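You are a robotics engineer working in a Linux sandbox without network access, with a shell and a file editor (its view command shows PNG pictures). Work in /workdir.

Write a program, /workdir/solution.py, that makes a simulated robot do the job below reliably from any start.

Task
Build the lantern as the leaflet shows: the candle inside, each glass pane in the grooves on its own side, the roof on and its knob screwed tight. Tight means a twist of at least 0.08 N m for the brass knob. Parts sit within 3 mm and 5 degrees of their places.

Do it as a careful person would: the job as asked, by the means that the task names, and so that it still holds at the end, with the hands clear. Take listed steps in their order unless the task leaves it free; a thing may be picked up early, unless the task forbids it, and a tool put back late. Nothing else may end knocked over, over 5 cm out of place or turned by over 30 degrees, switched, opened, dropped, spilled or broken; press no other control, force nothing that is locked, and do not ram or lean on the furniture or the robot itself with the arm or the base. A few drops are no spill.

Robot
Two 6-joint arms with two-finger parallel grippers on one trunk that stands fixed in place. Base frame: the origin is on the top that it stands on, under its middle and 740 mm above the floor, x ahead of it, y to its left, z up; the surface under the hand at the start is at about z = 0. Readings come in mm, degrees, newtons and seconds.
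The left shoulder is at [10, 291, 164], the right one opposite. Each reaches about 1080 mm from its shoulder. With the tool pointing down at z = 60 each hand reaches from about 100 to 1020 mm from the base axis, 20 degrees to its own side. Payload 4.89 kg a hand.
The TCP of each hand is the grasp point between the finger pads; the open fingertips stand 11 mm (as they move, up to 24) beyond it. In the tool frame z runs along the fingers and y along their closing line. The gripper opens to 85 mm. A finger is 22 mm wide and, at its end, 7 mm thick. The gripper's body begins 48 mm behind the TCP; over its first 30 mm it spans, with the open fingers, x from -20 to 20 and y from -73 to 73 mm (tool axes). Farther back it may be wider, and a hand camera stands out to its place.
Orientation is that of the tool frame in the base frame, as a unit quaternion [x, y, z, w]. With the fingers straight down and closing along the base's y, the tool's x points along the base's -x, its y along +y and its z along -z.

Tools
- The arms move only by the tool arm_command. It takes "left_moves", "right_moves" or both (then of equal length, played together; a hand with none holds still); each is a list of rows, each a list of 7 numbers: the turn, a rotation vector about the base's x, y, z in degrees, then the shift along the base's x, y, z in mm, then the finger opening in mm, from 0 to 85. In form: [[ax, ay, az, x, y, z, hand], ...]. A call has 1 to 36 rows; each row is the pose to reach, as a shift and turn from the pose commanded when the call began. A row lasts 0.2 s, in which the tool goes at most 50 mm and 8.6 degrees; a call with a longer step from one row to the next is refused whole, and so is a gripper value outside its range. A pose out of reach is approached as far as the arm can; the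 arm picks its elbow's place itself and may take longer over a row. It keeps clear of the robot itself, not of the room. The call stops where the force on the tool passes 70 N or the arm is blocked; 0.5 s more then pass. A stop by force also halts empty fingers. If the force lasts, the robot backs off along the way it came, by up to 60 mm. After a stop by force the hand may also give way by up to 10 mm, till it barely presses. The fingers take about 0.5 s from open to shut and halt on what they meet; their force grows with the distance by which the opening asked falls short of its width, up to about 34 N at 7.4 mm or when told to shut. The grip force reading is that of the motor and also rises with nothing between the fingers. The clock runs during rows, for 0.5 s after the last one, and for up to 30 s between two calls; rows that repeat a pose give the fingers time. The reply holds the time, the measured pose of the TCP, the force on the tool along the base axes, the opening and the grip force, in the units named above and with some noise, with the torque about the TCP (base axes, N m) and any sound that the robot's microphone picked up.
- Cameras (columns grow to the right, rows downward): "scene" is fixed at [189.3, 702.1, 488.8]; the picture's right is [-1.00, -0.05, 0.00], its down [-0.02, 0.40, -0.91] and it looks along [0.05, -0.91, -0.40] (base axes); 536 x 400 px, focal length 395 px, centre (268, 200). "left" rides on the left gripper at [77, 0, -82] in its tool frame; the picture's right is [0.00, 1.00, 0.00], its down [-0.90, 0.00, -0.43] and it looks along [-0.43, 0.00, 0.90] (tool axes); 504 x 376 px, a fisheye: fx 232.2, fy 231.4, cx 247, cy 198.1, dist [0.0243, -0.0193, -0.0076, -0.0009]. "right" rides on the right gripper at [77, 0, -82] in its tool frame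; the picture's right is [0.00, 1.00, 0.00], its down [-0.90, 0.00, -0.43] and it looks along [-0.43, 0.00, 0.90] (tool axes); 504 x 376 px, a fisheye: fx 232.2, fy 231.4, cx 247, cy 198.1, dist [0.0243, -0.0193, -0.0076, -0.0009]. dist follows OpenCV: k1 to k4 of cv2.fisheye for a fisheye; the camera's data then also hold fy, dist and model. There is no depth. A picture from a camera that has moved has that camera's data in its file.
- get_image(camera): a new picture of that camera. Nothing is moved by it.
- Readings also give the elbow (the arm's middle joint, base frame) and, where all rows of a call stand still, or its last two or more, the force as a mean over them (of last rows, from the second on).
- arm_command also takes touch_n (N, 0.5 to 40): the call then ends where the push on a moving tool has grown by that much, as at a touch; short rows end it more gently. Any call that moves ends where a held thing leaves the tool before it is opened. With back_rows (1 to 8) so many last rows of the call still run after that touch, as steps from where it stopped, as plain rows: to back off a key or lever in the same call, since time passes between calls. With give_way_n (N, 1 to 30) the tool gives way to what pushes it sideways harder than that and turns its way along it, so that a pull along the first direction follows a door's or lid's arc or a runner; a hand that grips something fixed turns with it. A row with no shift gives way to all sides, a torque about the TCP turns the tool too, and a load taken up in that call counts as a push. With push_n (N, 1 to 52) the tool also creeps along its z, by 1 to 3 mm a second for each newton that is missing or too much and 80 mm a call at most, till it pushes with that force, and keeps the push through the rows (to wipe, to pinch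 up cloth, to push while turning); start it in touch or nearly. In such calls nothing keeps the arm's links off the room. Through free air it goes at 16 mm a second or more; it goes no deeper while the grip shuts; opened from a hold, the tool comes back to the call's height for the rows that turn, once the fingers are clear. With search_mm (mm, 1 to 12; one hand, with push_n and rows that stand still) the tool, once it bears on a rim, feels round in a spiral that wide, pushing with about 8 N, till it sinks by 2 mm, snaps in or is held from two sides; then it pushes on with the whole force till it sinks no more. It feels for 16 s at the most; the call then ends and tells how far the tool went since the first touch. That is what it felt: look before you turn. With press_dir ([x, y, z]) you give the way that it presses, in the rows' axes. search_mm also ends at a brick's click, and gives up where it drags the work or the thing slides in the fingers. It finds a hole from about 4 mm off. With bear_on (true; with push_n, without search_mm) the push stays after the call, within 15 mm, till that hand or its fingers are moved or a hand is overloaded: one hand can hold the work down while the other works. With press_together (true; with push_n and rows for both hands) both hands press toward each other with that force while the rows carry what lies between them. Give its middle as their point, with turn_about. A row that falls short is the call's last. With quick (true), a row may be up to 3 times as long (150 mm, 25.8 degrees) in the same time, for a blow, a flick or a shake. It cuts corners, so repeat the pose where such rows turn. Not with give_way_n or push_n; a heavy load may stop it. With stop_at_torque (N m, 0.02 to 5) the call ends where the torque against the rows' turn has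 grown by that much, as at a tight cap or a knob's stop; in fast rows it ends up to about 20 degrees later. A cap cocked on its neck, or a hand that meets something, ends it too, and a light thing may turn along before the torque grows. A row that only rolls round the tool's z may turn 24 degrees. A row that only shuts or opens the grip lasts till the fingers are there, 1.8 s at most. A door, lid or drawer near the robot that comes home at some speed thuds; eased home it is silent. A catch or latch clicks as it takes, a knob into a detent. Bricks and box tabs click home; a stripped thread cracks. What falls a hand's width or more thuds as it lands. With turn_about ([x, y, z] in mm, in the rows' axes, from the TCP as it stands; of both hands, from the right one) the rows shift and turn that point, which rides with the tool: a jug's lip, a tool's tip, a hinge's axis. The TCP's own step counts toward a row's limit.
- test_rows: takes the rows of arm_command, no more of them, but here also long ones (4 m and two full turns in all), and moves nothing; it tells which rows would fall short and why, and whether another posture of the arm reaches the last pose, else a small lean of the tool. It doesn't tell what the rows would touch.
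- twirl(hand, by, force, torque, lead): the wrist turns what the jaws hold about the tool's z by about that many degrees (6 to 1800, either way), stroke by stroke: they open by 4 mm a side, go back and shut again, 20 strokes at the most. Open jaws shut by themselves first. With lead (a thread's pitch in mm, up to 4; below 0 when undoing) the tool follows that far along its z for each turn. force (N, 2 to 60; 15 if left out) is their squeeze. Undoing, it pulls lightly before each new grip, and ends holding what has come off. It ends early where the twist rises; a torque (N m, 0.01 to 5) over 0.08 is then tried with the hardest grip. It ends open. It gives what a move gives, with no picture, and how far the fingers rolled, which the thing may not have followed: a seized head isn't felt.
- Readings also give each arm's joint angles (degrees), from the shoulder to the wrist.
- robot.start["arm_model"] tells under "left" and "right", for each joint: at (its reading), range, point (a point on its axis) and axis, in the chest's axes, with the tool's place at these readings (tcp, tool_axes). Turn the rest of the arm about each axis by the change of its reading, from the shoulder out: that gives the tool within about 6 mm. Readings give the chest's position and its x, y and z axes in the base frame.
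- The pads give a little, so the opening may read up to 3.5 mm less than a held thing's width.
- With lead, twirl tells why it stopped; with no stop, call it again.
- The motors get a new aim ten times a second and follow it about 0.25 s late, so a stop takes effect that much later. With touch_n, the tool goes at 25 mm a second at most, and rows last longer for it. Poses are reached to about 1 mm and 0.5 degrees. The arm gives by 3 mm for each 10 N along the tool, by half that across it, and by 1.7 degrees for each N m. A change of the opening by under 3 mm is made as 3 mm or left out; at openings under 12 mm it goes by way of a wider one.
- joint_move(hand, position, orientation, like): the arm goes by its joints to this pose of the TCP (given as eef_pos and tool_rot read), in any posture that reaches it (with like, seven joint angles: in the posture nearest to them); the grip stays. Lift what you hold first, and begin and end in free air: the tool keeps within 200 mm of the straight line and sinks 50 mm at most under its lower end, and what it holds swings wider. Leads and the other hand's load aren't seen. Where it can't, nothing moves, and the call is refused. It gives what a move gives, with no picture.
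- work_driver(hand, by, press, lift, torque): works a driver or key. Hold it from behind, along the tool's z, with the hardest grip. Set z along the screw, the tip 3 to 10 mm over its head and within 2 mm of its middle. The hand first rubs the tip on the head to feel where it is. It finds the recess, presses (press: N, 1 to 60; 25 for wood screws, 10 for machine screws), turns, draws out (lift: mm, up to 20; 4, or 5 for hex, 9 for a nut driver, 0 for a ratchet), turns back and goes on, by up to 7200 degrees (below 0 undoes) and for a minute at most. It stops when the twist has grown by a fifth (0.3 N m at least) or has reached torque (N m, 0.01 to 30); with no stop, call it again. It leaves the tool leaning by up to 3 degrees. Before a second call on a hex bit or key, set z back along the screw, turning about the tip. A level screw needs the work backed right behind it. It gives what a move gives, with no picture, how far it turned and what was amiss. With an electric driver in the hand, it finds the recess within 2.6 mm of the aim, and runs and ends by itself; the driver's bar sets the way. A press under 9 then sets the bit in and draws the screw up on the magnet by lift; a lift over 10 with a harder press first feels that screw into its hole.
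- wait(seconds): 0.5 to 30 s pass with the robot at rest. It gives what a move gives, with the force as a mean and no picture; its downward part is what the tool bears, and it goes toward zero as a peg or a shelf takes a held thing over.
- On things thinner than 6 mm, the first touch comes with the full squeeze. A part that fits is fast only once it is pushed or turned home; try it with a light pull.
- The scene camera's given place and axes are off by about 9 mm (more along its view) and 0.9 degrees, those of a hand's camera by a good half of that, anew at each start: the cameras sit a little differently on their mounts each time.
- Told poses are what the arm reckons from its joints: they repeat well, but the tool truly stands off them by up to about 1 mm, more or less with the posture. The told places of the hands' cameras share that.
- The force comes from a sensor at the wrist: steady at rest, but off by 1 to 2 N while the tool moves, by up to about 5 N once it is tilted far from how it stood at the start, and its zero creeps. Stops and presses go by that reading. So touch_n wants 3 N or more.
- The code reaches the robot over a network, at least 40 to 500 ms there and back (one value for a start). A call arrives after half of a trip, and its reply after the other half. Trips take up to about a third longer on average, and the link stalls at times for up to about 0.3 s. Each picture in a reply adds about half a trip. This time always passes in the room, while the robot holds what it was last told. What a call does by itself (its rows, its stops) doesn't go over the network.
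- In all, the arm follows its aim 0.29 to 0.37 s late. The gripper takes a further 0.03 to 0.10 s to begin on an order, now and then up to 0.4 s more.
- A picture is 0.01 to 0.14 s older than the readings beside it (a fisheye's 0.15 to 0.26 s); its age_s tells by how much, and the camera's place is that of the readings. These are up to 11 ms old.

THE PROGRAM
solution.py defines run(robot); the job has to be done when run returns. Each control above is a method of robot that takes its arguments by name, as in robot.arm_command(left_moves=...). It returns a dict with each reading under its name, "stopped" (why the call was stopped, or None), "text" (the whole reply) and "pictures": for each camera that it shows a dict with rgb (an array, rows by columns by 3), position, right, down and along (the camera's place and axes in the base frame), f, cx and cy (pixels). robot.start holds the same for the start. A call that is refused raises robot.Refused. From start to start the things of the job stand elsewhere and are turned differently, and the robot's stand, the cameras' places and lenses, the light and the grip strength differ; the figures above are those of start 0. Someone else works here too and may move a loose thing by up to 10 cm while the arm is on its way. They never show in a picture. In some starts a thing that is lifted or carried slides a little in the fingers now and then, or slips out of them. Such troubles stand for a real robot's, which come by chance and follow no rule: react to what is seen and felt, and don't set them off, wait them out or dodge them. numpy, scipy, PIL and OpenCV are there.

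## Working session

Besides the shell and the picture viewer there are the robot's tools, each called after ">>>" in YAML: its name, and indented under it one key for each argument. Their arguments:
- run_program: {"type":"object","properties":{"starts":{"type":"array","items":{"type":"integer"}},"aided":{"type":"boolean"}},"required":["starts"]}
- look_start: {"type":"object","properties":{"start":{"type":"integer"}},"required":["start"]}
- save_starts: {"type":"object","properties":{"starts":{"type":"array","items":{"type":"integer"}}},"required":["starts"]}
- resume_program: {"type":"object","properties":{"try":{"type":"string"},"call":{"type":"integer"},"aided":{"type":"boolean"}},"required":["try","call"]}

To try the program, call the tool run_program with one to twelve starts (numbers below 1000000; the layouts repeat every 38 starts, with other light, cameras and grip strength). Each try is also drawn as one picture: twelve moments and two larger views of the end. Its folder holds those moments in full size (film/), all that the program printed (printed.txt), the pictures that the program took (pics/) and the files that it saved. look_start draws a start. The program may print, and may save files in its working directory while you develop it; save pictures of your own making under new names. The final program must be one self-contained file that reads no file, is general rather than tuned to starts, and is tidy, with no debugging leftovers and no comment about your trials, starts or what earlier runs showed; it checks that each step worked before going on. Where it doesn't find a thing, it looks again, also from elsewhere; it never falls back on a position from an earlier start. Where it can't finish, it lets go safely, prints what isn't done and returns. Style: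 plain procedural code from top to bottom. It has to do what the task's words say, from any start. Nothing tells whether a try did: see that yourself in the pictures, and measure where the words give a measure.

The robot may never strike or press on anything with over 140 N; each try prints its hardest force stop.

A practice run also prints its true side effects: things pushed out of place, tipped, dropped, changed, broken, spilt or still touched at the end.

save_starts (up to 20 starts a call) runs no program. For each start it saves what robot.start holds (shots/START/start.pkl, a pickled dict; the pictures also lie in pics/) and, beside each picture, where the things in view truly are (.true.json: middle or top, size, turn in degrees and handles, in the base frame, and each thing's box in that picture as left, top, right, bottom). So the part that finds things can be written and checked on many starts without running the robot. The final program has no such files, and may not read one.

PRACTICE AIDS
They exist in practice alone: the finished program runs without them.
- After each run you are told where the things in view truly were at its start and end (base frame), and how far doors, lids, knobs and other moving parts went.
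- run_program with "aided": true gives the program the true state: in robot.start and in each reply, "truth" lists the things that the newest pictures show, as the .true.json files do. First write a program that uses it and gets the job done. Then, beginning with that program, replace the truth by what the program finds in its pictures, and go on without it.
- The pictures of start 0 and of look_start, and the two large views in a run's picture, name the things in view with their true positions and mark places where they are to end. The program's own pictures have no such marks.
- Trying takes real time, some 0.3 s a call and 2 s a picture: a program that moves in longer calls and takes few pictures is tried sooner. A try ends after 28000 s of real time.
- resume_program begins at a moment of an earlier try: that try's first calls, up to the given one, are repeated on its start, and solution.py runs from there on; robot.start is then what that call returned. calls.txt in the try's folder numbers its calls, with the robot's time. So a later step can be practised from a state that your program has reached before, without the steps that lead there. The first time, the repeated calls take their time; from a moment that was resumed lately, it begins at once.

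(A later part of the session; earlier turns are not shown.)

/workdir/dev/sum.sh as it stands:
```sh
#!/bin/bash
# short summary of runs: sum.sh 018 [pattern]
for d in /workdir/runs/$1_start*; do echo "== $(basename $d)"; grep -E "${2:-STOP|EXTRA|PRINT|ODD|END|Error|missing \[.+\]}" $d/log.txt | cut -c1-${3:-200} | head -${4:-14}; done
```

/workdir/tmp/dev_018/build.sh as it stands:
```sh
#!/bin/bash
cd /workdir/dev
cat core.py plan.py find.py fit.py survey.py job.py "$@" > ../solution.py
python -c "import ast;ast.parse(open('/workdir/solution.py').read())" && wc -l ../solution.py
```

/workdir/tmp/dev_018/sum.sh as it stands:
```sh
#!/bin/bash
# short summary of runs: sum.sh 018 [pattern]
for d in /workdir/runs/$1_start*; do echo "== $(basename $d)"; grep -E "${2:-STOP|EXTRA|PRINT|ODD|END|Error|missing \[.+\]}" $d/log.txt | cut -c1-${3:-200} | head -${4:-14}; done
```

```bash
cd /workdir && cat dev/find.py dev/fit.py dev/survey.py
```

```text
# ---------------------------------------------------------------- finding things by their colours

def ramp(values, low, high):
    return np.clip((values - low) / (high - low), 0, 1)


def colour_maps(view):
    """How much each pixel looks like each of COLOURS, judged against the table's wood."""
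    if "colours" not in view:
        rgb = cv2.GaussianBlur(view["rgb"].astype(np.float32), (0, 0), 0.7) + 6
        tones = np.log(np.dstack([rgb.mean(2), rgb[..., 0] / rgb[..., 1], rgb[..., 2] / rgb[..., 1]]))
        woody = (tones[..., 0] > 4.2) & (np.abs(tones[..., 1] - 0.25) < 0.2) & (np.abs(tones[..., 2] + 0.5) < 0.3)
        light, red, blue = np.moveaxis(tones - np.median(tones[woody], 0), 2, 0)
        tint = red + 0.17 * light
        neutral = ramp(np.abs(tint), 0.2, 0.12)
        crimson = ramp(red + blue, 0.36, 0.48) * ramp(red, 0.25, 0.35)
        view["colours"] = np.dstack([
            crimson,
            neutral * ramp(blue, -0.17, -0.32) * ramp(light, -0.9, -0.6),
            ramp(tint, -0.16, -0.28) * ramp(blue, 0.1, 0.0),
            ramp(blue, 0.5, 0.62),
            ramp(blue, 0.18, 0.28) * ramp(blue, 0.6, 0.5) * ramp(light, -0.1, 0.15),
            ramp(light, -0.45, -0.7) * ramp(tint, 0.25, 0.15) * ramp(red, -0.1, 0.0),
            ramp(tint, 0.12, 0.2) * (1 - crimson),
            neutral * ramp(np.abs(blue), 0.22, 0.12) * ramp(light, -0.7, -0.45)])
    return view["colours"]


def marks_of(name):
    """Groups of points of a thing that show a colour (weight above zero) or must not show it."""
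    sloping = np.tan(np.radians(36))
    return {
        "base": [("dark", 0.7, ring(63.6, 22, 4, 45)), ("dark", -0.7, ring(45, 22, 4)), ("yellow", 0.3, ring(21.5, 27))],
        "candle": [("white", 1, ring(13, 16)), ("white", -2, ring(31, 10))],
        "knob": [("yellow", 1, np.r_[ring(7, 16), [16 * UP]]), ("yellow", -1, ring(20, 16)), ("yellow", -1, [55 * UP])],
        "roof": [("copper", 1, np.r_[ring(74, 10, 4, 45), ring(52, 10, 4), ring(30, 22)]),
                 ("copper", -1, np.r_[ring(74, 10, 4, 17), ring(74, 10, 4, -17)])],
        "post": [("dark", 1, lattice([0], [0], [40, 70, 100, 125])), ("dark", -0.5, ring(18, 125))],
        "pane": [(name, 1, lattice([-35, 35], [0], [40, 70, 100])), (name, -0.5, lattice([-50, 50], [0], [70, 100])),
                 (name, -0.5, lattice([-35, 35], [-14, 14], [100]))],
        "leaflet": [("white", 1, [(x, (z - 133) * sloping, z) for x in (-195, -70, 70, 195) for z in (16, 70, 125)]),
                    ("wood", 1, np.r_[lattice([-180, -60, 60, 180], [-112], [0]), lattice([-228, 228], [-85], [0])]),
                    ("white", -1, [(x, (z - 133) * sloping, z) for x in (-228, 228) for z in (16, 70)])],
    }[kind(name)]


def votes(views, points, screens):
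    """Share of the views that show each colour at the points."""
    total, count = 0, 0.3
    for view in views:
        nearness = 400 / np.maximum(np.linalg.norm(points - view["pose"][:3, 3], axis=-1), 300)
        weight = (unhidden(view, points, screens + blocks(view["load"])) * nearness ** 2)[..., None]
        total, count = total + weight * sample(colour_maps(view), project(view, points)), count + weight
    return total / count


def survey_grid(views, centre, half, pitch, screens):
    return {"views": views, "centre": centre, "half": half, "pitch": pitch, "screens": screens, "levels": {}}


def score_map(grid, marks, yaw):
    """How well the marks, turned by yaw, match the pictures with their origin at each grid point."""
    score = 0
    for colour, weight, points in marks:
        for x, y, z in np.asarray(points) @ spin(yaw).T:
            if z not in grid["levels"]:
                level = votes(grid["views"], level_grid(grid["centre"], grid["half"], grid["pitch"], z), grid["screens"])
                grid["levels"][z] = dict(zip(COLOURS, cv2.split(level.astype(np.float32))))
            level = grid["levels"][z][colour]
            shift = np.array([[1, 0, -x / grid["pitch"]], [0, 1, -y / grid["pitch"]]])
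            score = score + cv2.warpAffine(level, shift, level.shape[::-1]) * (weight / len(points))
    return score


def best_match(grid, marks, yaws, taken=()):
    """Pose and score of the marks' best match, away from the places that are taken."""
    scores = np.array([score_map(grid, marks, yaw) for yaw in yaws])
    places = level_grid(grid["centre"], grid["half"], grid["pitch"], 0)
    for place, radius in taken:
        scores[:, np.linalg.norm(places - at_height(place, 0), axis=-1) < radius] = -1
    k, row, column = np.unravel_index(np.argmax(scores), scores.shape)
    return standing(places[row, column], yaws[k]), float(scores[k, row, column])

# ---------------------------------------------------------------- fitting a thing's edges to pictures

def box(x, y, low, high):
    return lattice([-x, x], [-y, y], [low, high])


def turned_body(*profile):
    return np.concatenate([ring(radius, z, 36) for radius, z in profile])


BODIES = {"post": np.r_[box(8, 8, 2.5, 130), box(5.5, 5.5, 0, 1)], "pane": box(41, 1.5, 0, 108), "roof": box(60, 60, 0, 13),
          "candle": turned_body((19, 0), (19, 16)),
          "knob": turned_body((7.5, 0), (11, 9.5), (12.8, 13), (12.8, 18), (11.8, 22), (9.5, 25), (6, 26))}
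HOLDER_TOP = {"post": 22, "pane": 20}
ENDS = {"post": (8, 2.5, 130, (-6, -4.5, 4.5, 6)), "pane": (41, 0, 108, (-0.6, 0, 0.6))}


def edge_points(corners, centre, pitch=0.75):
    """Points along a closed polygon; each row is the point, the edge's direction and its outer side."""
    rows = []
    for a, b in zip(corners, np.roll(corners, -1, 0)):
        count = max(1, int(np.linalg.norm(b - a) / pitch))
        points = a + (b - a) * ((np.arange(count) + 0.5) / count)[:, None]
        rows.append(np.stack(np.broadcast_arrays(points, (b - a) / np.linalg.norm(b - a), points - centre), 1))
    return np.concatenate(rows)


def outline(body, eye):
    """Silhouette of a convex body as seen from the eye."""
    centre = body.mean(0)
    axes = np.linalg.svd((centre - eye)[None])[2]
    local = (body - eye) @ axes.T
    hull = cv2.convexHull((local[:, 1:] / local[:, :1]).astype(np.float32), returnPoints=False)[:, 0]
    return edge_points(body[hull], centre)


def free_sockets():
    return [socket for socket in SOCKETS if not any(np.allclose(socket, place) for place in state["built"].values())]


def body_of(name, pose):
    """The points that span a thing, without the foot that a holder or the base hides."""
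    body = BODIES[kind(name)].copy()
    if kind(name) in ("post", "pane") and 3 < pose[2, 3] < 9:
        body[:, 2] = np.maximum(body[:, 2], HOLDER_TOP[kind(name)] - pose[2, 3])
    return body


def edges_of(name, pose, eye):
    """Edges of a thing that show from the eye, in its own frame; the lantern's are those of its upper parts."""
    eye = apply(np.linalg.inv(pose), eye)
    if name != "base":
        return outline(body_of(name, pose), eye)
    tops = ["roof"] if "roof" in state["built"] else [post for post in POSTS if post in state["built"]]
    return np.concatenate([outline(apply(state["built"][top], body_of(top, state["built"][top])), eye) for top in tops] +
                          [edge_points(apply(socket, ring(11.67, 18, 4, 45)), apply(socket, 18 * UP))
                           for socket in free_sockets()])


def lantern_at(pose):
    return {"base": pose, **{name: pose @ place for name, place in state["built"].items()}}


def screens_for(name, pose, view):
    """Blocks that may hide a thing which stands at the pose."""
    if name == "base":
        return blocks({**state["things"], **view["load"], **lantern_at(pose)})
    return blocks({**state["things"], **view["load"]}, [name])


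def shade_of(name, view):
    """A picture in which the thing is darker than what lies around it."""
    rgb = view["rgb"].astype(np.float32)
    if name == "roof" or name == "base" and "roof" in state["built"]:
        return -np.log((rgb[..., 0] + 6) / (rgb[..., 1] + 6)) - 0.2 * np.log(rgb.mean(2) + 6)
    if kind(name) in ("base", "post"):
        return rgb.max(2) / np.percentile(rgb.max(2), 75)
    if name == "candle":
        return -0.5 * rgb[..., 2] / np.percentile(rgb[..., 2], 75)
    channel, sign = {"red": (0, -1), "green": (0, 1), "blue": (2, -1), "yellow": (2, 1), "knob": (2, 1)}[name]
    return sign * np.log((rgb[..., channel] + 20) / (rgb[..., 1] + 20))


def find_edges(view, shade, edges, reach):
    """For each model point, the nearby pixel at which the shade rises most toward the outer side."""
    pixels = project(view, edges[:, 0])
    along = project(view, edges[:, 0] + 0.1 * edges[:, 1]) - pixels
    along /= np.linalg.norm(along, axis=1)[:, None] + 1e-9
    normal = along[:, ::-1] * [1, -1]
    normal *= np.sign(((project(view, edges[:, 0] + 0.01 * edges[:, 2]) - pixels) * normal).sum(1))[:, None]
    offsets = np.arange(-reach - 1, reach + 1.01, 0.25)
    spots = pixels[:, None] + offsets[None, :, None] * normal[:, None]
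    profile = sum(sample(shade, spots + k * along[:, None], cv2.INTER_CUBIC) for k in (-0.8, 0, 0.8)) / 3
    rise = cv2.GaussianBlur(profile[:, 4:] - profile[:, :-4], (9, 1), 1.5)
    offsets = offsets[2:-2]
    best = np.argmax((rise * (1 - 0.4 * (offsets / (reach + 1)) ** 2))[:, 1:-1], 1) + 1
    before, peak, after = (rise[np.arange(len(best)), best + k] for k in (-1, 0, 1))
    bend = np.minimum(before - 2 * peak + after, -1e-9)
    found = offsets[best] + 0.25 * np.clip((before - after) / (2 * bend), -2, 2)
    return pixels + normal * found[:, None], normal, (peak > 0.03) & (np.abs(found) < reach)


def fit_edges(views, name, pose, spread, reaches=(5, 2.5, 1.5), about=None):
    """Pose at which a thing's edges lie on the pictured ones, and for each view the share of its edges that do.

    spread tells how far it may be off along and about its own axes, or those of the frame about.
    """
    spread, about = vec(*spread), pose if about is None else about
    free = np.flatnonzero(spread)
    shades = [shade_of(name, view) for view in views]

    def posed(values):
        full = np.zeros(6)
        full[free] = values[:-1]
        return about @ frame(full[:3], turn(full[3:])) @ np.linalg.inv(about) @ pose

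    def distances(values):
        return [((project(view, apply(posed(values), points)) - pixels) * normal).sum(1) + values[-1]
                for view, points, pixels, normal in seen]

    def misfit(values):
        apart = np.concatenate(distances(values)) / scatter
        return np.r_[np.sign(apart) * np.sqrt(np.log1p(apart ** 2) * 20 / len(apart)), values / np.r_[spread[free], 0.3]]

    values = np.zeros(len(free) + 1)
    for reach in reaches:
        seen, totals, now, scatter = [], [], posed(values), reach / 4
        for view, shade in zip(views, shades):
            edges = edges_of(name, now, view["pose"][:3, 3])
            points = apply(now, edges[:, 0])
            chosen = np.unique(np.round(project(view, points)), axis=0, return_index=True)[1]
            edges = edges[chosen[unhidden(view, points[chosen], screens_for(name, now, view))]]
            if len(edges):
                placed = edges @ now[:3, :3].T + [now[:3, 3], np.zeros(3), np.zeros(3)]
                pixels, normal, good = find_edges(view, shade, placed, reach)
                seen.append((view, edges[good, 0], pixels[good], normal[good]))
                totals.append(len(edges))
        if sum(len(entry[1]) for entry in seen) < 15:
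            return pose, np.zeros(1)
        values = least_squares(misfit, values, max_nfev=15).x
    state["last_fit"] = (views, seen, posed(values), values)
    return posed(values), np.array([(np.abs(apart) < 0.8).sum() for apart in distances(values)]) / np.maximum(totals, 15)


def colour_steps(view, points, offsets):
    """How sharply the colour changes down the picture through the points, where it does not do so beside them."""
    light, pixels = np.log(view["rgb"].astype(np.float32) + 20), project(view, points)
    beside = np.array([pixels[np.argmin(pixels[:, 0])] - [5, 0], pixels[np.argmax(pixels[:, 0])] + [5, 0]])
    profiles = [sample(light, line[:, None] + offsets[:, None] * [0, 1], cv2.INTER_CUBIC).mean(0) for line in (pixels, beside)]
    inner, outer = (cv2.GaussianBlur(np.gradient(profile, offsets, axis=0), (1, 21), 3) for profile in profiles)
    steps = np.minimum(np.linalg.norm(inner, axis=1), np.linalg.norm(inner - outer, axis=1))
    return np.sqrt(steps / (steps.max() + 0.02))


def fit_ends(view, name, pose, about, spread):
    """Pose of a long part that the hand's camera sees end-on, from the three corners that show.

    spread tells how far it may be off along x and z and about y of the frame about.
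    """
    half, foot, top, across = ENDS[kind(name)]
    facing = pose @ standing([0, 0, 0], 90 * round(heading(apply(np.linalg.inv(pose), view["pose"][:3, 3])) / 90))
    trials = lattice(*(np.linspace(-2.5 * s, 2.5 * s, count) for s, count in zip(spread, (21, 61, 81))))
    sine, cosine = np.sin(np.radians(trials[:, 2])), np.cos(np.radians(trials[:, 2]))
    score = 0.15 * np.exp(-((trials[:, 1:] / [1.5, 0.7]) ** 2).sum(1)) - 0.08 * ((trials / spread) ** 2).sum(1)
    offsets = np.arange(-30, 30, 0.25)
    for x, z in ((half, foot), (half, top), (-half, top)):
        a, b, c = apply(np.linalg.inv(about) @ facing, [x, 0, z])
        moved = np.stack([trials[:, 0] + a * cosine + c * sine, b + 0 * sine, trials[:, 1] + c * cosine - a * sine], 1)
        rows = (project(view, apply(about, moved)) - project(view, apply(about, [a, b, c])))[:, 1]
        score += np.interp(rows, offsets, colour_steps(view, apply(facing, lattice([x], across, [z])), offsets), 0, 0)
    x, z, pitch = trials[np.argmax(score)]
    return about @ frame([x, 0, z], turn([0, pitch, 0])) @ np.linalg.inv(about) @ pose


def groove_evidence(views, pose):
    """For each side of a post, how strongly the pictures show a groove there."""
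    evidence = np.zeros(4)
    for view in views:
        light = np.log(view["rgb"].astype(np.float32).mean(2) + 6)
        for side in range(4):
            face = pose @ standing([0, 0, 0], 90 * side)
            eye = apply(np.linalg.inv(face), view["pose"][:3, 3])
            lines = [lattice([5, 6, 7], [0], [130])]
            if eye[0] > 40:
                lines.append(lattice([8], [0], np.arange(80, 128, 4)))
            for line in lines:
                points = apply(face, line + lattice([0], [0, -5, 5], [0])[:, None])
                seen = unhidden(view, points[0], blocks(state["things"]))
                middle, left, right = sample(light, project(view, points))
                if seen.any():
                    evidence[side] += np.minimum(np.abs(middle - left), np.abs(middle - right))[seen].mean()
    return evidence


def turn_to_grooves(views, pose):
    """A post's pose, turned so that its two grooves face along its own x and y."""
    evidence = groove_evidence(views, pose)
    lead = evidence - np.roll(evidence, 2)
    sureness = np.minimum(lead, np.roll(lead, -1))
    if sureness.max() < 0.05:
        raise Trouble("cannot tell where a post's grooves are")
    return pose @ standing([0, 0, 0], 90 * np.argmax(sureness))

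# ---------------------------------------------------------------- surveying the table

YAWS = {"base": range(0, 90, 4), "roof": range(0, 90, 5), "pane": range(0, 180, 5), "leaflet": range(-140, -39, 3)}
LEAST_SCORE = {"base": 0.5, "roof": 0.55, "pane": 0.25, "post": 0.5, "candle": 0.45, "knob": 0.3, "leaflet": 1.3}
HOLDER = {"post": "rack", "pane": "tray"}
OVERVIEWS = [(230, 0, 330), (330, 280, 310), (460, 280, 350), (420, 40, 350)]


def spread_of(name, shift):
    """How far a standing thing may be off: in place, in lean and in yaw."""
    return shift, shift, 0, 2.0 * (kind(name) == "pane"), 0, 0 if name in ("candle", "knob") else shift


def refine(name, pose, views):
    """Fit a roughly placed thing to the views that are nearest to it."""
    centre = apply(pose, UP * BLOCKS[kind(name)][-1][3])[None]
    views = [view for view in views if unhidden(view, centre, screens_for(name, pose, view))[0] or name == "base"]
    views = sorted(views, key=lambda view: np.linalg.norm(view["pose"][:3, 3] - centre))[:5]
    turns = (0, 22, 45, 67) if kind(name) == "post" else (0,)
    return max((fit_edges(views, name, pose @ standing([0, 0, 0], yaw), spread_of(name, 10), (7, 4, 2, 1.5))
                for yaw in turns), key=lambda fit: fit[1].mean())


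def stand_on_table_or_holder(name, pose, views):
    """Fit a thing at the heights at which it can stand: a pane in its tray, a post in its rack or on the table."""
    heights = {"pane": [6], "post": [6, 0]}.get(kind(name), [0])
    return max((refine(name, at_level(pose, z), views) for z in heights), key=lambda fit: fit[1].mean() + 0.015 * fit[0][2, 3])


def record(name, pose):
    things = state["things"]
    things.update(lantern_at(pose) if name == "base" else {name: pose})
    if kind(name) in HOLDER and name not in state["built"] and pose[2, 3] > 3:
        things[f"{HOLDER[kind(name)]} of {name}"] = standing(at_height(pose[:3, 3], 0), yaw_of(pose))


def lantern_marks():
    marks = marks_of("base") if "roof" not in state["built"] else []
    for name, place in state["built"].items():
        if kind(name) in ("post", "roof"):
            marks += [(colour, weight, apply(place, points)) for colour, weight, points in marks_of(name)]
    total = sum(max(0, weight) for _, weight, _ in marks)
    return [(colour, weight / total, points) for colour, weight, points in marks]


def find_all(views):
    """Find the lantern, the leaflet and all loose parts anew in the views."""
    things, middle = state["things"], vec(340, -20, 0)
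    earlier = things.get("base")
    held = [state[hand]["held"]["name"] for hand in HANDS if state[hand]["held"]]
    loose = [name for name in ("roof", *PANES, *POSTS, "candle", "knob") if name not in state["built"] and name not in held]
    for name in ("base", "leaflet", *state["built"], *loose):
        things.pop(name, None)
    pose, score = best_match(survey_grid(views, middle, vec(440, 640), 7, []), marks_of("leaflet"), YAWS["leaflet"])
    if score > LEAST_SCORE["leaflet"]:
        things["leaflet"] = pose @ frame(133 * UP, turn([54, 0, 0]))
    grid = survey_grid(views, middle, vec(360, 620), 4, blocks(things, [n for n in things if n != "leaflet"]))
    yaws = YAWS["base"] if earlier is None else yaw_of(earlier) + np.arange(-44, 45, 4)
    pose, score = best_match(grid, lantern_marks(), yaws)
    if score < LEAST_SCORE["base"] * (0.7 if state["built"] else 1):
        if earlier is not None:
            record("base", earlier)
        raise Trouble("the base is not to be seen")
    record("base", refine("base", pose, views)[0])
    taken = [(things["base"][:3, 3], 75), (np.zeros(3), 65)] + [(state[hand]["shoulder"], 85) for hand in HANDS]
    for name in loose:
        if name == "candle" or name == "knob" and "candle" not in loose:
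            grid = survey_grid(views, middle, vec(360, 620), 4, blocks(things))
        misleading = []
        while name not in things and len(misleading) < 3:
            pose, score = best_match(grid, marks_of(name), YAWS.get(kind(name), [0]), taken + misleading)
            if score < LEAST_SCORE[kind(name)]:
                break
            misleading.append((pose[:3, 3], 25))
            pose, shares = stand_on_table_or_holder(name, pose, views)
            if shares.mean() > 0.3:
                record(name, pose)
                taken.append((pose[:3, 3], 28))


def overview(hand):
    """Pictures of the hand's half of the table from above."""
    make_way_for(hand)
    views = []
    for x, y, z in OVERVIEWS:
        pose = pointing_down([x, y * SIDE[hand], z], 0)
        if clearance(hand, [pose], state[hand]["gap"])[0] > 0:
            travel(hand, pose)
            views.append(look(hand))
    return views


def calibrate_camera(hand):
    side, views = SIDE[hand], []
    for x, y, z, yaw in ((330, 100, 330, 0), (300, 100, 200, 110), (300, 100, 200, 0), (300, 100, 200, -110), (300, 0, 200, 0)):
        go(hand, pointing_down([x, y * side, z], yaw * side))
        views.append(look(hand))
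    fix, matches = calibrate(views)
    if matches < 100:
        raise Trouble(f"the {hand} camera's pictures of the table do not agree")
    state[hand]["fix"] = fix
    return [{**view, **corrected(view["picture"], fix)} for view in views]


def first_survey():
    for hand in HANDS:
        go(hand, raised(state[hand]["aim"], 330))
    go("right", pointing_down([330, -250, 400], 0), parked("right"))
    views = calibrate_camera("left")
    go("left", pointing_down([280, 120, 380], 0), parked("left"))
    views += calibrate_camera("right")
    find_all(views + overview("right") + overview("left"))
```

```bash
cd /workdir && cat dev/dbg.py dev/res.py dev/lib.py dev/ed.py; dev/build.sh dbg.py
```

```text
# ---- dev instrumentation (not part of the final program)
import pickle, time, traceback, copy
np.set_printoptions(suppress=True, linewidth=250, precision=2)
LOG = open('log.txt', 'a'); DBG = {'n': 0, 'calls': 0, 'truth': {}, 'quiet': 0}
def log(*a):
    print(f"[{DBG['calls']}]", *a, file=LOG); LOG.flush()
def ps(p):
    return f"{np.round(p[:3,3],2)} y{yaw_of(p):.2f} l{np.round(np.degrees(p[:2,2]),2)}"
def brief(h):
    r = state['reply']
    return f"{h[0]} t{r['time_s']} p{r[h+'_eef_pos']} F{r[h+'_wrist_force']} T{r[h+'_ft_torque']} gap {r[h+'_finger_gap']}"
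def snapshot():
    return copy.deepcopy({k: v for k, v in state.items() if k not in ('robot', 'reply', 'last_fit')})
def hook(name, before=None, after=None):
    inner = globals()[name]
    def outer(*a, **k):
        if before: before(*a, **k)
        r = inner(*a, **k)
        if after: after(r, *a, **k)
        return r
    globals()[name] = outer
class Counted:
    def __init__(self, robot): self.robot = robot; self.Refused = robot.Refused; self.start = robot.start
    def __getattr__(self, k):
        def call(**a):
            DBG['calls'] += 1
            r = getattr(self.robot, k)(**a)
            if k == 'get_image': DBG['truth'] = r.get('truth')
            if r.get('stopped') and 'touch_n' not in a or r.get('stopped') and 'as was asked' not in r['stopped']: log('STOP', k, r['stopped'][:110])
            extra = {x: y for x, y in r.items() if not x.startswith(('left', 'right', 'chest', 'time', 'truth', 'pictures', 'text', 'stopped', 'taken'))}
            if extra: log('EXTRA', k, extra)
            return r
        return call
def after_look(v, hand):
    DBG['n'] += 1; v['id'] = DBG['n']; v['hand'] = hand; v['truth'] = DBG['truth']
    pickle.dump({**v, 'state': snapshot()}, open(f"v{DBG['n']:03d}.pkl", 'wb'))
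hook('look', after=after_look)
TN = {'base': 'lantern base', 'candle': 'battery candle', 'knob': 'brass knob', 'roof': 'copper roof', 'post': 'grooved post', 'pane': 'glass pane'}
def versus(name, pose, views):
    T = [t for v in views for t in (v.get('truth') or []) if t['name'] == TN.get(kind(name))]
    if not T: return ''
    c = apply(pose, UP * {'base': 15, 'candle': 17, 'knob': 13, 'roof': 32, 'post': 65, 'pane': 54}[kind(name)])
    t = min(T[::-1], key=lambda t: np.linalg.norm(c - t['centre']))
    return f"| err {np.round(c - t['centre'], 1)} yaw {wrap(yaw_of(pose) - t['yaw'], 90) if name not in ('candle', 'knob') else 0:.1f} tilt {t['tilt']}"
def after_fit(r, views, name, pose, spread, *a, **k):
    if not DBG['quiet']:
        d = np.linalg.inv(pose) @ r[0]
        log(f"  fit {name} v{[v.get('id') for v in views]} s{spread[0]} q{r[1]} d{np.round(d[:3,3],2)} r{np.round(turn_of(d[:3,:3]),2)} {ps(r[0])}", versus(name, r[0], views))
hook('fit_edges', after=after_fit)
def quiet(*a, **k): DBG['quiet'] += 1
def after_refine(r, name, pose, views):
    DBG['quiet'] -= 1; log(f"  found {name} score {DBG['score']:.2f} moved {gap_between(pose, r[0])[0]:.1f} q{r[1].mean():.2f} {ps(r[0])}", versus(name, r[0], views))
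hook('refine', quiet, after_refine)
hook('best_match', after=lambda r, *a, **k: DBG.update(score=r[1]))
hook('calibrate', after=lambda r, v: log('cal', *r))
hook('find_all', before=lambda views: log('FIND', [v.get('id') for v in views]), after=lambda r, v: log('missing', [n for n in (*PARTS, 'leaflet') if n not in state['things']]))
def before_take(name):
    log('TAKE', name, f"cpu {time.process_time():.0f}"); pickle.dump(snapshot(), open(f"state{DBG['calls']}.pkl", 'wb'))
hook('take', before_take)
hook('put', lambda h: log('PUT', h, 'grip', ps(state[h]['held']['grip'])))
hook('groove_evidence', after=lambda r, *a: log('  grooves', r))
def after_sink(r, h, name, seat, poses):
    part = tool_pose(h) @ np.linalg.inv(state[h]['held']['grip']); d = (part - seat)[:3, 3] @ tool_pose(h)[:3, :3]
    log(f"  peck {name} off {np.round(d[:2],1)} -> above {r:.1f}", brief(h))
hook('sink', after=after_sink)
def after_ends(r, view, name, pose, about, spread):
    d = np.linalg.inv(about) @ r @ np.linalg.inv(pose) @ about
    log(f"  ends {name} v{view['id']} d{np.round(d[[0,2],3],1)} pitch {turn_of(d[:3,:3])[1]:.1f}", versus(name, r, [view]))
hook('fit_ends', after=after_ends)
def print(*a, **k):
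    if k: return __builtins__['print'](*a, **k) if isinstance(__builtins__, dict) else __builtins__.print(*a, **k)
    log('PRINT', *a)
def before_stock():
    h = state['hand']; held = state[h]['held']
    log('STOCK', brief(h), held and held['name'])
hook('take_stock', before_stock)
def after_overview(views, hand):
    if DBG['n'] > 16:
        T = {(t['name'], tuple(t['centre'])): t for v in views for t in v['truth'] or []}
        for t in T.values():
            if 'holder' not in t['name'] and 'leaf' not in t['name'] and (t['tilt'] > 4 or t['foot_top_z'][0] < 2 and t['name'] in ('grooved post', 'glass pane')): log('  ODD', t)
hook('overview', after=after_overview)
_run = run
def run(robot):
    try: _run(Counted(robot)); log('END ok', state['reply']['time_s'], f"cpu {time.process_time():.0f}")
    except Exception: log('END crash', traceback.format_exc())
def restore(robot, run, n):
    s = pickle.load(open(f'/workdir/runs/{run}/v{n:03d}.pkl', 'rb'))['state'] if n < 1000 else pickle.load(open(f'/workdir/runs/{run}/state{n-1000}.pkl', 'rb'))
    state.update(s); state['robot'] = Counted(robot); order('wait', seconds=0.5); DBG['n'] = 200
def tr(h, tag, *names):
    r = state['robot'].get_image(camera=h)
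    log(tag, brief(h), [(t['name'], t['centre'], t['yaw'], t['tilt']) for t in r['truth'] if any(n in t['name'] for n in names)])
import sys, pickle, json, glob
sys.path.insert(0, '/workdir/dev')
from core import *
from PIL import Image
np.set_printoptions(suppress=True, linewidth=200, precision=2)
def ld(f): return pickle.load(open(f, 'rb'))
def save(im, name='a'): Image.fromarray(np.clip(im, 0, 255).astype(np.uint8)).save(f'/workdir/tmp/{name}.png')
def tile(ims, cols):
    ims = [i if i.ndim == 3 else np.dstack([i] * 3) for i in ims]
    h = max(i.shape[0] for i in ims); w = max(i.shape[1] for i in ims)
    W = np.zeros((h * ((len(ims) + cols - 1) // cols), w * cols, 3), np.uint8)
    for k, i in enumerate(ims): W[k // cols * h:k // cols * h + i.shape[0], k % cols * w:k % cols * w + i.shape[1]] = np.clip(i, 0, 255)
    return W
def zoom(view, centre, half, s=6, pts=(), colour=(0, 255, 0)):
    c = np.round(project(view, centre)).astype(int)
    M = np.array([[s, 0, (half - c[0]) * s], [0, s, (half - c[1]) * s]], float)
    im = cv2.warpAffine(view['rgb'], M, (2 * half * s, 2 * half * s), flags=cv2.INTER_CUBIC)
    for p in (project(view, pts) if len(pts) else []):
        q = M @ np.r_[p, 1]
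        if abs(q).max() < 1e4: cv2.circle(im, tuple(np.round(q * 16).astype(int)), 16, colour, -1, cv2.LINE_AA, 4)
    return im
def things(s):
    seen = {}
    for f in glob.glob(f'/workdir/shots/{s}/pics/*.true.json'):
        d = json.load(open(f))
        for t in (d if isinstance(d, list) else d.get('things', d)):
            seen[(t['name'], tuple(t['centre']))] = t
    return [t for k, t in sorted(seen.items())]
def load_modules(g, *names):
    for f in names: exec(open(f'/workdir/dev/{f}.py').read(), g)
def fitpic(k=0, half=None, s=None, size=400):
    views, seen, pose, values = state['last_fit']
    view, pts, pix, nrm = seen[k]
    m = project(view, apply(pose, pts)); c = (m.min(0) + m.max(0)) / 2
    half = half or np.ptp(m, axis=0).max() / 2 + 8; s = size / 2 / half
    M = np.array([[s, 0, (half - c[0]) * s], [0, s, (half - c[1]) * s]], float)
    im = cv2.warpAffine(view['rgb'], M, (size, size), flags=cv2.INTER_CUBIC)
    for P, col in ((pix, (255, 0, 255)), (m, (0, 255, 0))):
        for p in P: cv2.circle(im, tuple(np.round(M @ np.r_[p, 1] * 16).astype(int)), 10, col, -1, cv2.LINE_AA, 4)
    return im
def load_all(g): load_modules(g, 'plan', 'find', 'fit', 'survey', 'job')
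def lv(run, n):
    v = ld(f'/workdir/runs/{run}/v{n:03d}.pkl'); state.update(v.pop('state')); return v
def ps(p): return f"{np.round(p[:3,3],2)} y{yaw_of(p):.2f} l{np.round(np.degrees(p[:2,2]),2)}"
def gam(im, g=0.65): return 255 * (np.clip(im, 0, 255) / 255.) ** g
def sub(f, *pairs):
    s=open(f'/workdir/dev/{f}.py').read()
    for a,b in zip(pairs[::2],pairs[1::2]):
        assert s.count(a)==1,(f,a,s.count(a)); s=s.replace(a,b)
    open(f'/workdir/dev/{f}.py','w').write(s)
def func(f, name, new):
    import re
    s=open(f'/workdir/dev/{f}.py').read()
    a=s.index(f'def {name}(')
    m=re.search(r'\n\n\n(?=\S)', s[a:])
    b=a+m.start()+1 if m else len(s)
    open(f'/workdir/dev/{f}.py','w').write(s[:a]+new.strip('\n')+'\n'+s[b:] if new.strip() else s[:a]+s[b+2:])
1299 ../solution.py
```

>>> run_program:
  starts: [10,50,51,52,53,54]
  aided: true

```text
start 10: the program ran to its end; ended at 867 s after 500 calls; force stops 0; side effects: none; picture: runs/022_start10/film.png
truly, at the start (base frame, mm): lantern base middle [262.0, 1.0, 15.0], turned -101.0 degrees; grooved post middle [350.0, -159.0, 71.0], turned 110.0 degrees; grooved post middle [367.0, -204.0, 71.0], turned -160.0 degrees; grooved post middle [383.0, -249.0, 71.0], turned 110.0 degrees; grooved post middle [400.0, -294.0, 71.0], turned -160.0 degrees; battery candle middle [380.0, 26.0, 17.0], turned 0.0 degrees; glass pane middle [188.0, 261.0, 60.0], turned -110.0 degrees; glass pane middle [386.0, 303.0, 60.0], turned -95.0 degrees; glass pane middle [227.0, 368.0, 60.0], turned -110.0 degrees; glass pane middle [378.0, 189.0, 60.0], turned -95.0 degrees; copper roof middle [232.0, -245.0, 32.0], turned 93.0 degrees; brass knob middle [403.0, -45.0, 13.0], turned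 6.0 degrees; lantern leaflet middle [578.0, 129.0, 133.0], turned -94.0 degrees; post holder middle [375.0, -227.0, 11.0], turned -70.0 degrees; pane holder middle [382.0, 246.0, 10.0], turned -95.0 degrees; pane holder middle [206.0, 315.0, 10.0], turned -110.0 degrees
truly, at the end (base frame, mm): lantern base middle [262.0, 1.0, 15.0], turned -101.0 degrees; grooved post middle [315.0, 37.0, 69.0], turned 169.0 degrees; grooved post middle [210.0, -35.0, 69.0], turned -11.0 degrees; grooved post middle [298.0, -51.0, 69.0], turned 80.0 degrees; grooved post middle [227.0, 54.0, 69.0], turned -100.0 degrees; battery candle middle [262.0, 1.0, 39.0], turned 19.0 degrees; glass pane middle [307.0, -7.0, 76.0], turned -101.0 degrees; glass pane middle [271.0, 46.0, 76.0], turned 170.0 degrees; glass pane middle [218.0, 10.0, 76.0], turned -101.0 degrees; glass pane middle [254.0, -43.0, 76.0], turned 170.0 degrees; copper roof middle [262.0, 1.0, 157.0], turned 80.0 degrees; brass knob middle [262.0, 1.0, 191.0], turned -28.0 degrees

start 50: the program ran to its end; ended at 905 s after 554 calls; force stops 0; side effects: none; picture: runs/022_start50/film.png
truly, at the start (base frame, mm): lantern base middle [187.0, -64.0, 15.0], turned -82.0 degrees; grooved post middle [438.0, -78.0, 71.0], turned 76.0 degrees; grooved post middle [427.0, -124.0, 71.0], turned 166.0 degrees; grooved post middle [416.0, -171.0, 71.0], turned 76.0 degrees; grooved post middle [404.0, -218.0, 71.0], turned 166.0 degrees; battery candle middle [114.0, -190.0, 17.0], turned -109.0 degrees; glass pane middle [234.0, 167.0, 60.0], turned -65.0 degrees; glass pane middle [389.0, 178.0, 60.0], turned -73.0 degrees; glass pane middle [185.0, 270.0, 60.0], turned -65.0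 degrees; glass pane middle [425.0, 70.0, 60.0], turned -73.0 degrees; copper roof middle [272.0, -326.0, 32.0], turned 102.0 degrees; lantern leaflet middle [637.0, 47.0, 133.0], turned -101.0 degrees; post holder middle [421.0, -148.0, 11.0], turned -104.0 degrees; pane holder middle [407.0, 124.0, 10.0], turned -73.0 degrees
truly, at the end (base frame, mm): lantern base middle [188.0, -64.0, 15.0], turned -82.0 degrees; grooved post middle [150.0, -115.0, 69.0], turned 8.0 degrees; grooved post middle [226.0, -13.0, 69.0], turned -172.0 degrees; grooved post middle [137.0, -26.0, 69.0], turned -82.0 degrees; grooved post middle [239.0, -102.0, 69.0], turned 98.0 degrees; battery candle middle [187.0, -65.0, 39.0], turned -42.0 degrees; glass pane middle [194.0, -108.0, 76.0], turned 8.0 degrees; glass pane middle [233.0, -57.0, 76.0], turned -81.0 degrees; glass pane middle [181.0, -19.0, 76.0], turned -172.0 degrees; glass pane middle [340.0, -33.0, 2.0], turned -74.0 degrees; copper roof middle [272.0, -326.0, 32.0], turned 102.0 degrees; brass knob middle [85.0, -128.0, 13.0], turned -151.0 degrees; lantern leaflet middle [637.0, 47.0, 133.0], turned -101.0 degrees; pane holder middle [410.0, 125.0, 10.0], turned -74.0 degrees; post holder middle [421.0, -148.0, 11.0], turned -103.0 degrees; pane holder middle [210.0, 219.0, 10.0], turned -64.0 degrees

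start 51: the program ran to its end; ended at 920 s after 493 calls; force stops 0; side effects: none; picture: runs/022_start51/film.png
truly, at the start (base frame, mm): lantern base middle [314.0, 53.0, 15.0], turned 130.0 degrees; grooved post middle [382.0, -115.0, 71.0], turned 84.0 degrees; grooved post middle [377.0, -163.0, 71.0], turned 174.0 degrees; grooved post middle [373.0, -211.0, 71.0], turned 84.0 degrees; grooved post middle [368.0, -259.0, 71.0], turned 174.0 degrees; battery candle middle [534.0, -289.0, 17.0], turned -136.0 degrees; glass pane middle [108.0, 170.0, 60.0], turned -105.0 degrees; glass pane middle [409.0, 351.0, 60.0], turned -91.0 degrees; glass pane middle [137.0, 280.0, 60.0], turned -105.0 degrees; glass pane middle [409.0, 237.0, 60.0], turned -91.0 degrees; copper roof middle [248.0, -214.0, 32.0], turned 84.0 degrees; brass knob middle [107.0, 27.0, 13.0], turned -156.0 degrees; pane holder middle [409.0, 294.0, 10.0], turned -91.0 degrees; lantern leaflet middle [608.0, 54.0, 133.0], turned -92.0 degrees; post holder middle [375.0, -187.0, 11.0], turned -96.0 degrees; pane holder middle [121.0, 225.0, 10.0], turned -105.0 degrees
truly, at the end (base frame, mm): lantern base middle [313.0, 53.0, 15.0], turned 127.0 degrees; grooved post middle [304.0, -10.0, 69.0], turned 38.0 degrees; grooved post middle [376.0, 44.0, 69.0], turned 128.0 degrees; grooved post middle [321.0, 116.0, 69.0], turned -143.0 degrees; grooved post middle [250.0, 61.0, 69.0], turned -52.0 degrees; battery candle middle [313.0, 53.0, 39.0], turned -158.0 degrees; glass pane middle [340.0, 17.0, 76.0], turned -143.0 degrees; glass pane middle [285.0, 88.0, 76.0], turned -142.0 degrees; glass pane middle [277.0, 25.0, 76.0], turned 128.0 degrees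; copper roof middle [313.0, 53.0, 157.0], turned 128.0 degrees; brass knob middle [313.0, 53.0, 191.0], turned 67.0 degrees

start 52: the program ran to its end; ended at 1098 s after 666 calls; force stops 2, the hardest at 99 N; side effects: lantern roof is still touched; picture: runs/022_start52/film.png
truly, at the start (base frame, mm): lantern base middle [235.0, 67.0, 15.0], turned -88.0 degrees; grooved post middle [465.0, -53.0, 71.0], turned 73.0 degrees; grooved post middle [450.0, -99.0, 71.0], turned 163.0 degrees; grooved post middle [436.0, -145.0, 71.0], turned 73.0 degrees; grooved post middle [422.0, -191.0, 71.0], turned 163.0 degrees; battery candle middle [196.0, 196.0, 17.0], turned -14.0 degrees; glass pane middle [227.0, 305.0, 60.0], turned -74.0 degrees; glass pane middle [335.0, 410.0, 60.0], turned -96.0 degrees; glass pane middle [196.0, 414.0, 60.0], turned -74.0 degrees; glass pane middle [326.0, 296.0, 60.0], turned -96.0 degrees; copper roof middle [92.0, -238.0, 32.0], turned -28.0 degrees; brass knob middle [364.0, 196.0, 13.0], turned -121.0 degrees; pane holder middle [331.0, 353.0, 10.0], turned -96.0 degrees; lantern leaflet middle [640.0, 48.0, 133.0], turned -86.0 degrees; post holder middle [443.0, -122.0, 11.0], turned -107.0 degrees; pane holder middle [210.0, 359.0, 10.0], turned -74.0 degrees
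truly, at the end (base frame, mm): lantern base middle [237.0, 64.0, 15.0], turned -88.0 degrees; grooved post middle [191.0, 108.0, 69.0], turned -88.0 degrees; grooved post middle [281.0, 111.0, 69.0], turned -178.0 degrees; grooved post middle [194.0, 17.0, 69.0], turned 2.0 degrees; grooved post middle [284.0, 21.0, 69.0], turned 92.0 degrees; battery candle middle [237.0, 63.0, 39.0], turned -11.0 degrees; glass pane middle [238.0, 19.0, 76.0], turned 2.0 degrees; glass pane middle [282.0, 65.0, 76.0], turned 92.0 degrees; glass pane middle [236.0, 109.0, 76.0], turned -179.0 degrees; glass pane middle [192.0, 63.0, 76.0], turned 92.0 degrees; copper roof middle [346.0, 40.0, 327.0], turned 88.0 degrees; brass knob middle [364.0, 196.0, 13.0], turned -121.0 degrees; post holder middle [442.0, -122.0, 11.0], turned -108.0 degrees; lantern leaflet middle [640.0, 48.0, 133.0], turned -86.0 degrees

start 53: the program ran to its end; ended at 1055 s after 476 calls; force stops 0; side effects: none; picture: runs/022_start53/film.png
truly, at the start (base frame, mm): lantern base middle [319.0, -15.0, 15.0], turned 76.0 degrees; grooved post middle [406.0, -174.0, 71.0], turned 76.0 degrees; grooved post middle [394.0, -220.0, 71.0], turned 166.0 degrees; grooved post middle [382.0, -267.0, 71.0], turned 76.0 degrees; grooved post middle [370.0, -313.0, 71.0], turned 166.0 degrees; battery candle middle [112.0, -173.0, 17.0], turned 66.0 degrees; glass pane middle [240.0, 175.0, 60.0], turned -105.0 degrees; glass pane middle [436.0, 250.0, 60.0], turned -84.0 degrees; glass pane middle [269.0, 286.0, 60.0], turned -105.0 degrees; glass pane middle [452.0, 137.0, 60.0], turned -84.0 degrees; copper roof middle [227.0, -345.0, 32.0], turned 20.0 degrees; brass knob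 middle [458.0, -412.0, 13.0], turned -136.0 degrees; lantern leaflet middle [622.0, -95.0, 133.0], turned -96.0 degrees; post holder middle [388.0, -243.0, 11.0], turned -104.0 degrees; pane holder middle [444.0, 194.0, 10.0], turned -84.0 degrees; pane holder middle [253.0, 231.0, 10.0], turned -105.0 degrees
truly, at the end (base frame, mm): lantern base middle [318.0, -14.0, 15.0], turned 76.0 degrees; grooved post middle [263.0, -48.0, 69.0], turned -14.0 degrees; grooved post middle [285.0, 40.0, 69.0], turned -103.0 degrees; grooved post middle [351.0, -69.0, 69.0], turned 77.0 degrees; glass pane middle [274.0, -3.0, 76.0], turned -104.0 degrees; glass pane middle [307.0, -58.0, 76.0], turned 167.0 degrees; copper roof middle [318.0, -14.0, 157.0], turned 77.0 degrees; brass knob middle [318.0, -14.0, 191.0], turned -56.0 degrees

start 54: the program ran to its end; ended at 1023 s after 475 calls; force stops 0; side effects: none; picture: runs/022_start54/film.png
truly, at the start (base frame, mm): lantern base middle [220.0, -55.0, 15.0], turned -129.0 degrees; grooved post middle [388.0, -199.0, 71.0], turned 86.0 degrees; grooved post middle [384.0, -247.0, 71.0], turned 176.0 degrees; grooved post middle [380.0, -295.0, 71.0], turned 86.0 degrees; grooved post middle [376.0, -343.0, 71.0], turned 176.0 degrees; battery candle middle [349.0, -33.0, 17.0], turned -59.0 degrees; glass pane middle [180.0, 149.0, 60.0], turned -88.0 degrees; glass pane middle [427.0, 180.0, 60.0], turned -83.0 degrees; glass pane middle [177.0, 263.0, 60.0], turned -88.0 degrees; glass pane middle [445.0, 67.0, 60.0], turned -83.0 degrees; copper roof middle [253.0, -256.0, 32.0], turned 169.0 degrees; brass knob middle [342.0, 37.0, 13.0], turned 18.0 degrees; lantern leaflet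 middle [623.0, -39.0, 133.0], turned -90.0 degrees; pane holder middle [436.0, 123.0, 10.0], turned -83.0 degrees; post holder middle [382.0, -271.0, 11.0], turned -94.0 degrees
truly, at the end (base frame, mm): lantern base middle [219.0, -55.0, 15.0], turned -131.0 degrees; grooved post middle [224.0, -119.0, 69.0], turned 49.0 degrees; grooved post middle [156.0, -59.0, 69.0], turned -41.0 degrees; grooved post middle [283.0, -51.0, 69.0], turned 139.0 degrees; grooved post middle [215.0, 8.0, 69.0], turned -131.0 degrees; battery candle middle [219.0, -55.0, 39.0], turned -71.0 degrees; glass pane middle [253.0, -85.0, 76.0], turned -131.0 degrees; glass pane middle [249.0, -21.0, 76.0], turned 139.0 degrees; glass pane middle [185.0, -25.0, 76.0], turned 49.0 degrees; glass pane middle [190.0, -89.0, 76.0], turned 139.0 degrees; copper roof middle [219.0, -55.0, 157.0], turned 140.0 degrees; brass knob middle [219.0, -55.0, 191.0], turned 7.0 degrees
```

```bash
cd /workdir; dev/sum.sh 022 "STOP|PRINT|ODD|END|Error|missing \[.+\]|STOCK" 220 20
```

```text
== 022_start10
[497] STOP twirl the twist at the wrist rose to the torque asked for
[500] END ok 867.2 cpu 47
== 022_start50
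[76] PRINT candle: the candle is not where it was
[76] STOCK l t146.1 p[114.0, -190.1, 82.7] F[0.2, -0.3, 0.0] T[0.05, 0.02, 0.0] gap 58.5 None
[404] STOP arm_command stopped in row 7 (right hand): the held thing left the tool; the commanded pose is now the measured one
[404] PRINT blue: the right arm stopped: stopped in row 7 (right hand): the held thing left the tool; the commanded pose is now the measured one
[404] STOCK r t665.8 p[230.2, -94.4, 263.9] F[0.1, 0.0, -0.7] T[-0.02, 0.03, 0.02] gap 0.0 blue
[422]   ODD {'name': 'glass pane', 'centre': [340.0, -33.0, 2.0], 'size': [82.0, 3.0, 108.0], 'yaw': -74.0, 'tilt': 90, 'foot_top_z': [0.0, 3.0]}
[440]   ODD {'name': 'glass pane', 'centre': [340.0, -33.0, 2.0], 'size': [82.0, 3.0, 108.0], 'yaw': -74.0, 'tilt': 90, 'foot_top_z': [0.0, 3.0]}
[440] missing ['blue']
[440] PRINT blue: the blue is not to be seen
[440] STOCK r t715.3 p[189.9, -170.1, 639.7] F[0.5, 0.3, -0.5] T[-0.06, 0.07, 0.01] gap 16.1 None
[460]   ODD {'name': 'glass pane', 'centre': [340.0, -33.0, 2.0], 'size': [82.0, 3.0, 108.0], 'yaw': -74.0, 'tilt': 90, 'foot_top_z': [0.0, 3.0]}
[478]   ODD {'name': 'glass pane', 'centre': [340.0, -33.0, 2.0], 'size': [82.0, 3.0, 108.0], 'yaw': -74.0, 'tilt': 90, 'foot_top_z': [0.0, 3.0]}
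[478] missing ['blue']
[478] PRINT blue: the blue is not to be seen
[478] STOCK r t778.2 p[190.0, -170.2, 639.8] F[0.4, -0.1, -0.9] T[-0.01, 0.05, 0.01] gap 32.0 None
[498]   ODD {'name': 'glass pane', 'centre': [340.0, -33.0, 2.0], 'size': [82.0, 3.0, 108.0], 'yaw': -74.0, 'tilt': 90, 'foot_top_z': [0.0, 3.0]}
[516]   ODD {'name': 'glass pane', 'centre': [340.0, -33.0, 2.0], 'size': [82.0, 3.0, 108.0], 'yaw': -74.0, 'tilt': 90, 'foot_top_z': [0.0, 3.0]}
[516] missing ['blue']
[516] PRINT blue: the blue is not to be seen
[516] STOCK r t841.1 p[190.0, -169.8, 639.7] F[-0.3, 1.1, -0.8] T[-0.17, -0.04, 0.01] gap 48.1 None
== 022_start51
[490] STOP twirl the twist at the wrist rose to the torque asked for
[493] END ok 919.6 cpu 47
== 022_start52
[301] PRINT yellow: the yellow is not where it was
[301] STOCK l t498.5 p[337.4, 410.5, 159.6] F[0.3, 0.2, -0.2] T[-0.03, 0.04, -0.01] gap 23.9 None
[620] PRINT roof: the roof does not go in
[620] STOCK r t1021.2 p[235.3, 65.1, 195.7] F[-0.5, 0.3, -1.2] T[-0.01, -0.06, 0.01] gap 27.6 roof
[637]   ODD {'name': 'copper roof', 'centre': [224.0, -1.0, 304.0], 'size': [120.0, 120.0, 64.0], 'yaw': 84.0, 'tilt': 19, 'foot_top_z': [251.0, 356.0]}
[637]   ODD {'name': 'copper roof', 'centre': [324.0, -280.0, 282.0], 'size': [120.0, 120.0, 64.0], 'yaw': 83.0, 'tilt': 17, 'foot_top_z': [231.0, 333.0]}
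[637]   ODD {'name': 'copper roof', 'centre': [454.0, -281.0, 322.0], 'size': [120.0, 120.0, 64.0], 'yaw': 83.0, 'tilt': 17, 'foot_top_z': [271.0, 373.0]}
[637]   ODD {'name': 'copper roof', 'centre': [414.0, -41.0, 322.0], 'size': [120.0, 120.0, 64.0], 'yaw': 83.0, 'tilt': 17, 'foot_top_z': [272.0, 373.0]}
[655]   ODD {'name': 'copper roof', 'centre': [184.0, -172.0, 612.0], 'size': [120.0, 120.0, 64.0], 'yaw': 83.0, 'tilt': 17, 'foot_top_z': [561.0, 663.0]}
[655] missing ['roof']
[657] STOP arm_command stopped in row 14 (left hand): the force on the tool passed its limit at 93 N (the readings are from after the
[657] PRINT roof: the right arm stopped: stopped in row 14 (left hand): the force on the tool passed its limit at 93 N (the readings are from after the stop) (hand on the other arm); the commanded pose is now the measure
[657] STOCK r t1082.7 p[350.7, 30.7, 323.8] F[-1.6, -1.2, -0.3] T[0.13, -0.1, 0.05] gap 27.6 roof
[659] PRINT roof: the left arm stopped: fell short
[659] STOCK r t1085.6 p[350.5, 30.2, 325.9] F[-1.3, 0.0, 0.5] T[0.01, -0.08, -0.01] gap 27.6 roof
[662] STOP arm_command stopped in row 4 (left hand): the force on the tool passed its limit at 99 N (the readings are from after the 
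[662] PRINT roof: the left arm stopped: stopped in row 4 (left hand): the force on the tool passed its limit at 99 N (the readings are from after the stop) (hand on the other arm); the commanded pose is now the measured 
[662] STOCK r t1089.9 p[337.8, 36.5, 353.7] F[-3.4, 0.1, 2.3] T[-0.01, -0.2, 0.05] gap 27.6 roof
[666] PRINT roof: the right arm stopped: fell short
[666] END crash Traceback (most recent call last):
== 022_start53
[473] STOP twirl the twist at the wrist rose to the torque asked for
[476] END ok 1054.6 cpu 46
== 022_start54
[472] STOP twirl the twist at the wrist rose to the torque asked for
[475] END ok 1022.7 cpu 47
```

```bash
cd /workdir && for d in runs/022_start*; do echo == $d; grep "peck" $d/log.txt | awk '{printf "%s:%s ", $3, $0~/post/?$(10):$9} END{print ""}' >/dev/null; grep "peck" $d/log.txt | sed -E 's/.*peck (.*) off (\[.*\]) -> above ([-0-9.]+).*/\1:\3/' | tr '\n' ' '; echo; done
```

```text
== runs/022_start10
candle:-0.2 post 1:0.3 post 2:-0.3 post 3:0.1 post 4:-0.1 red:-0.5 yellow:0.1 green:-0.2 blue:0.4 roof:-0.4 knob:-0.2 
== runs/022_start50
candle:1.5 post 1:0.1 post 2:2.1 post 3:-0.1 post 4:0.2 red:-0.1 yellow:-0.0 green:-0.2 
== runs/022_start51
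candle:9.1 candle:2.7 post 1:-0.3 post 2:-1.0 post 3:-0.6 post 4:0.5 red:-0.9 yellow:6.7 green:4.5 blue:-0.2 roof:-0.3 knob:-0.1 
== runs/022_start52
candle:0.1 post 1:27.5 post 1:27.3 post 1:27.6 post 1:27.2 post 1:9.7 post 2:0.5 post 3:-0.5 post 4:0.1 red:-1.0 yellow:-0.0 green:0.3 blue:-0.1 roof:10.0 roof:8.0 roof:8.6 roof:10.0 roof:9.9 roof:10.5 roof:10.2 roof:9.1 roof:9.9 roof:10.1 roof:9.8 roof:10.1 roof:9.0 roof:10.0 roof:10.0 roof:10.0 roof:10.0 roof:10.2 
== runs/022_start53
candle:0.3 post 1:-0.3 post 2:0.6 post 3:-0.1 post 4:0.4 red:-0.5 yellow:0.4 green:0.3 blue:0.2 roof:-0.5 knob:-0.4 
== runs/022_start54
candle:-0.1 post 1:1.4 post 2:0.6 post 3:1.1 post 4:0.5 red:0.2 yellow:-0.1 green:-0.5 blue:-0.1 roof:-0.5 knob:-0.3 
```

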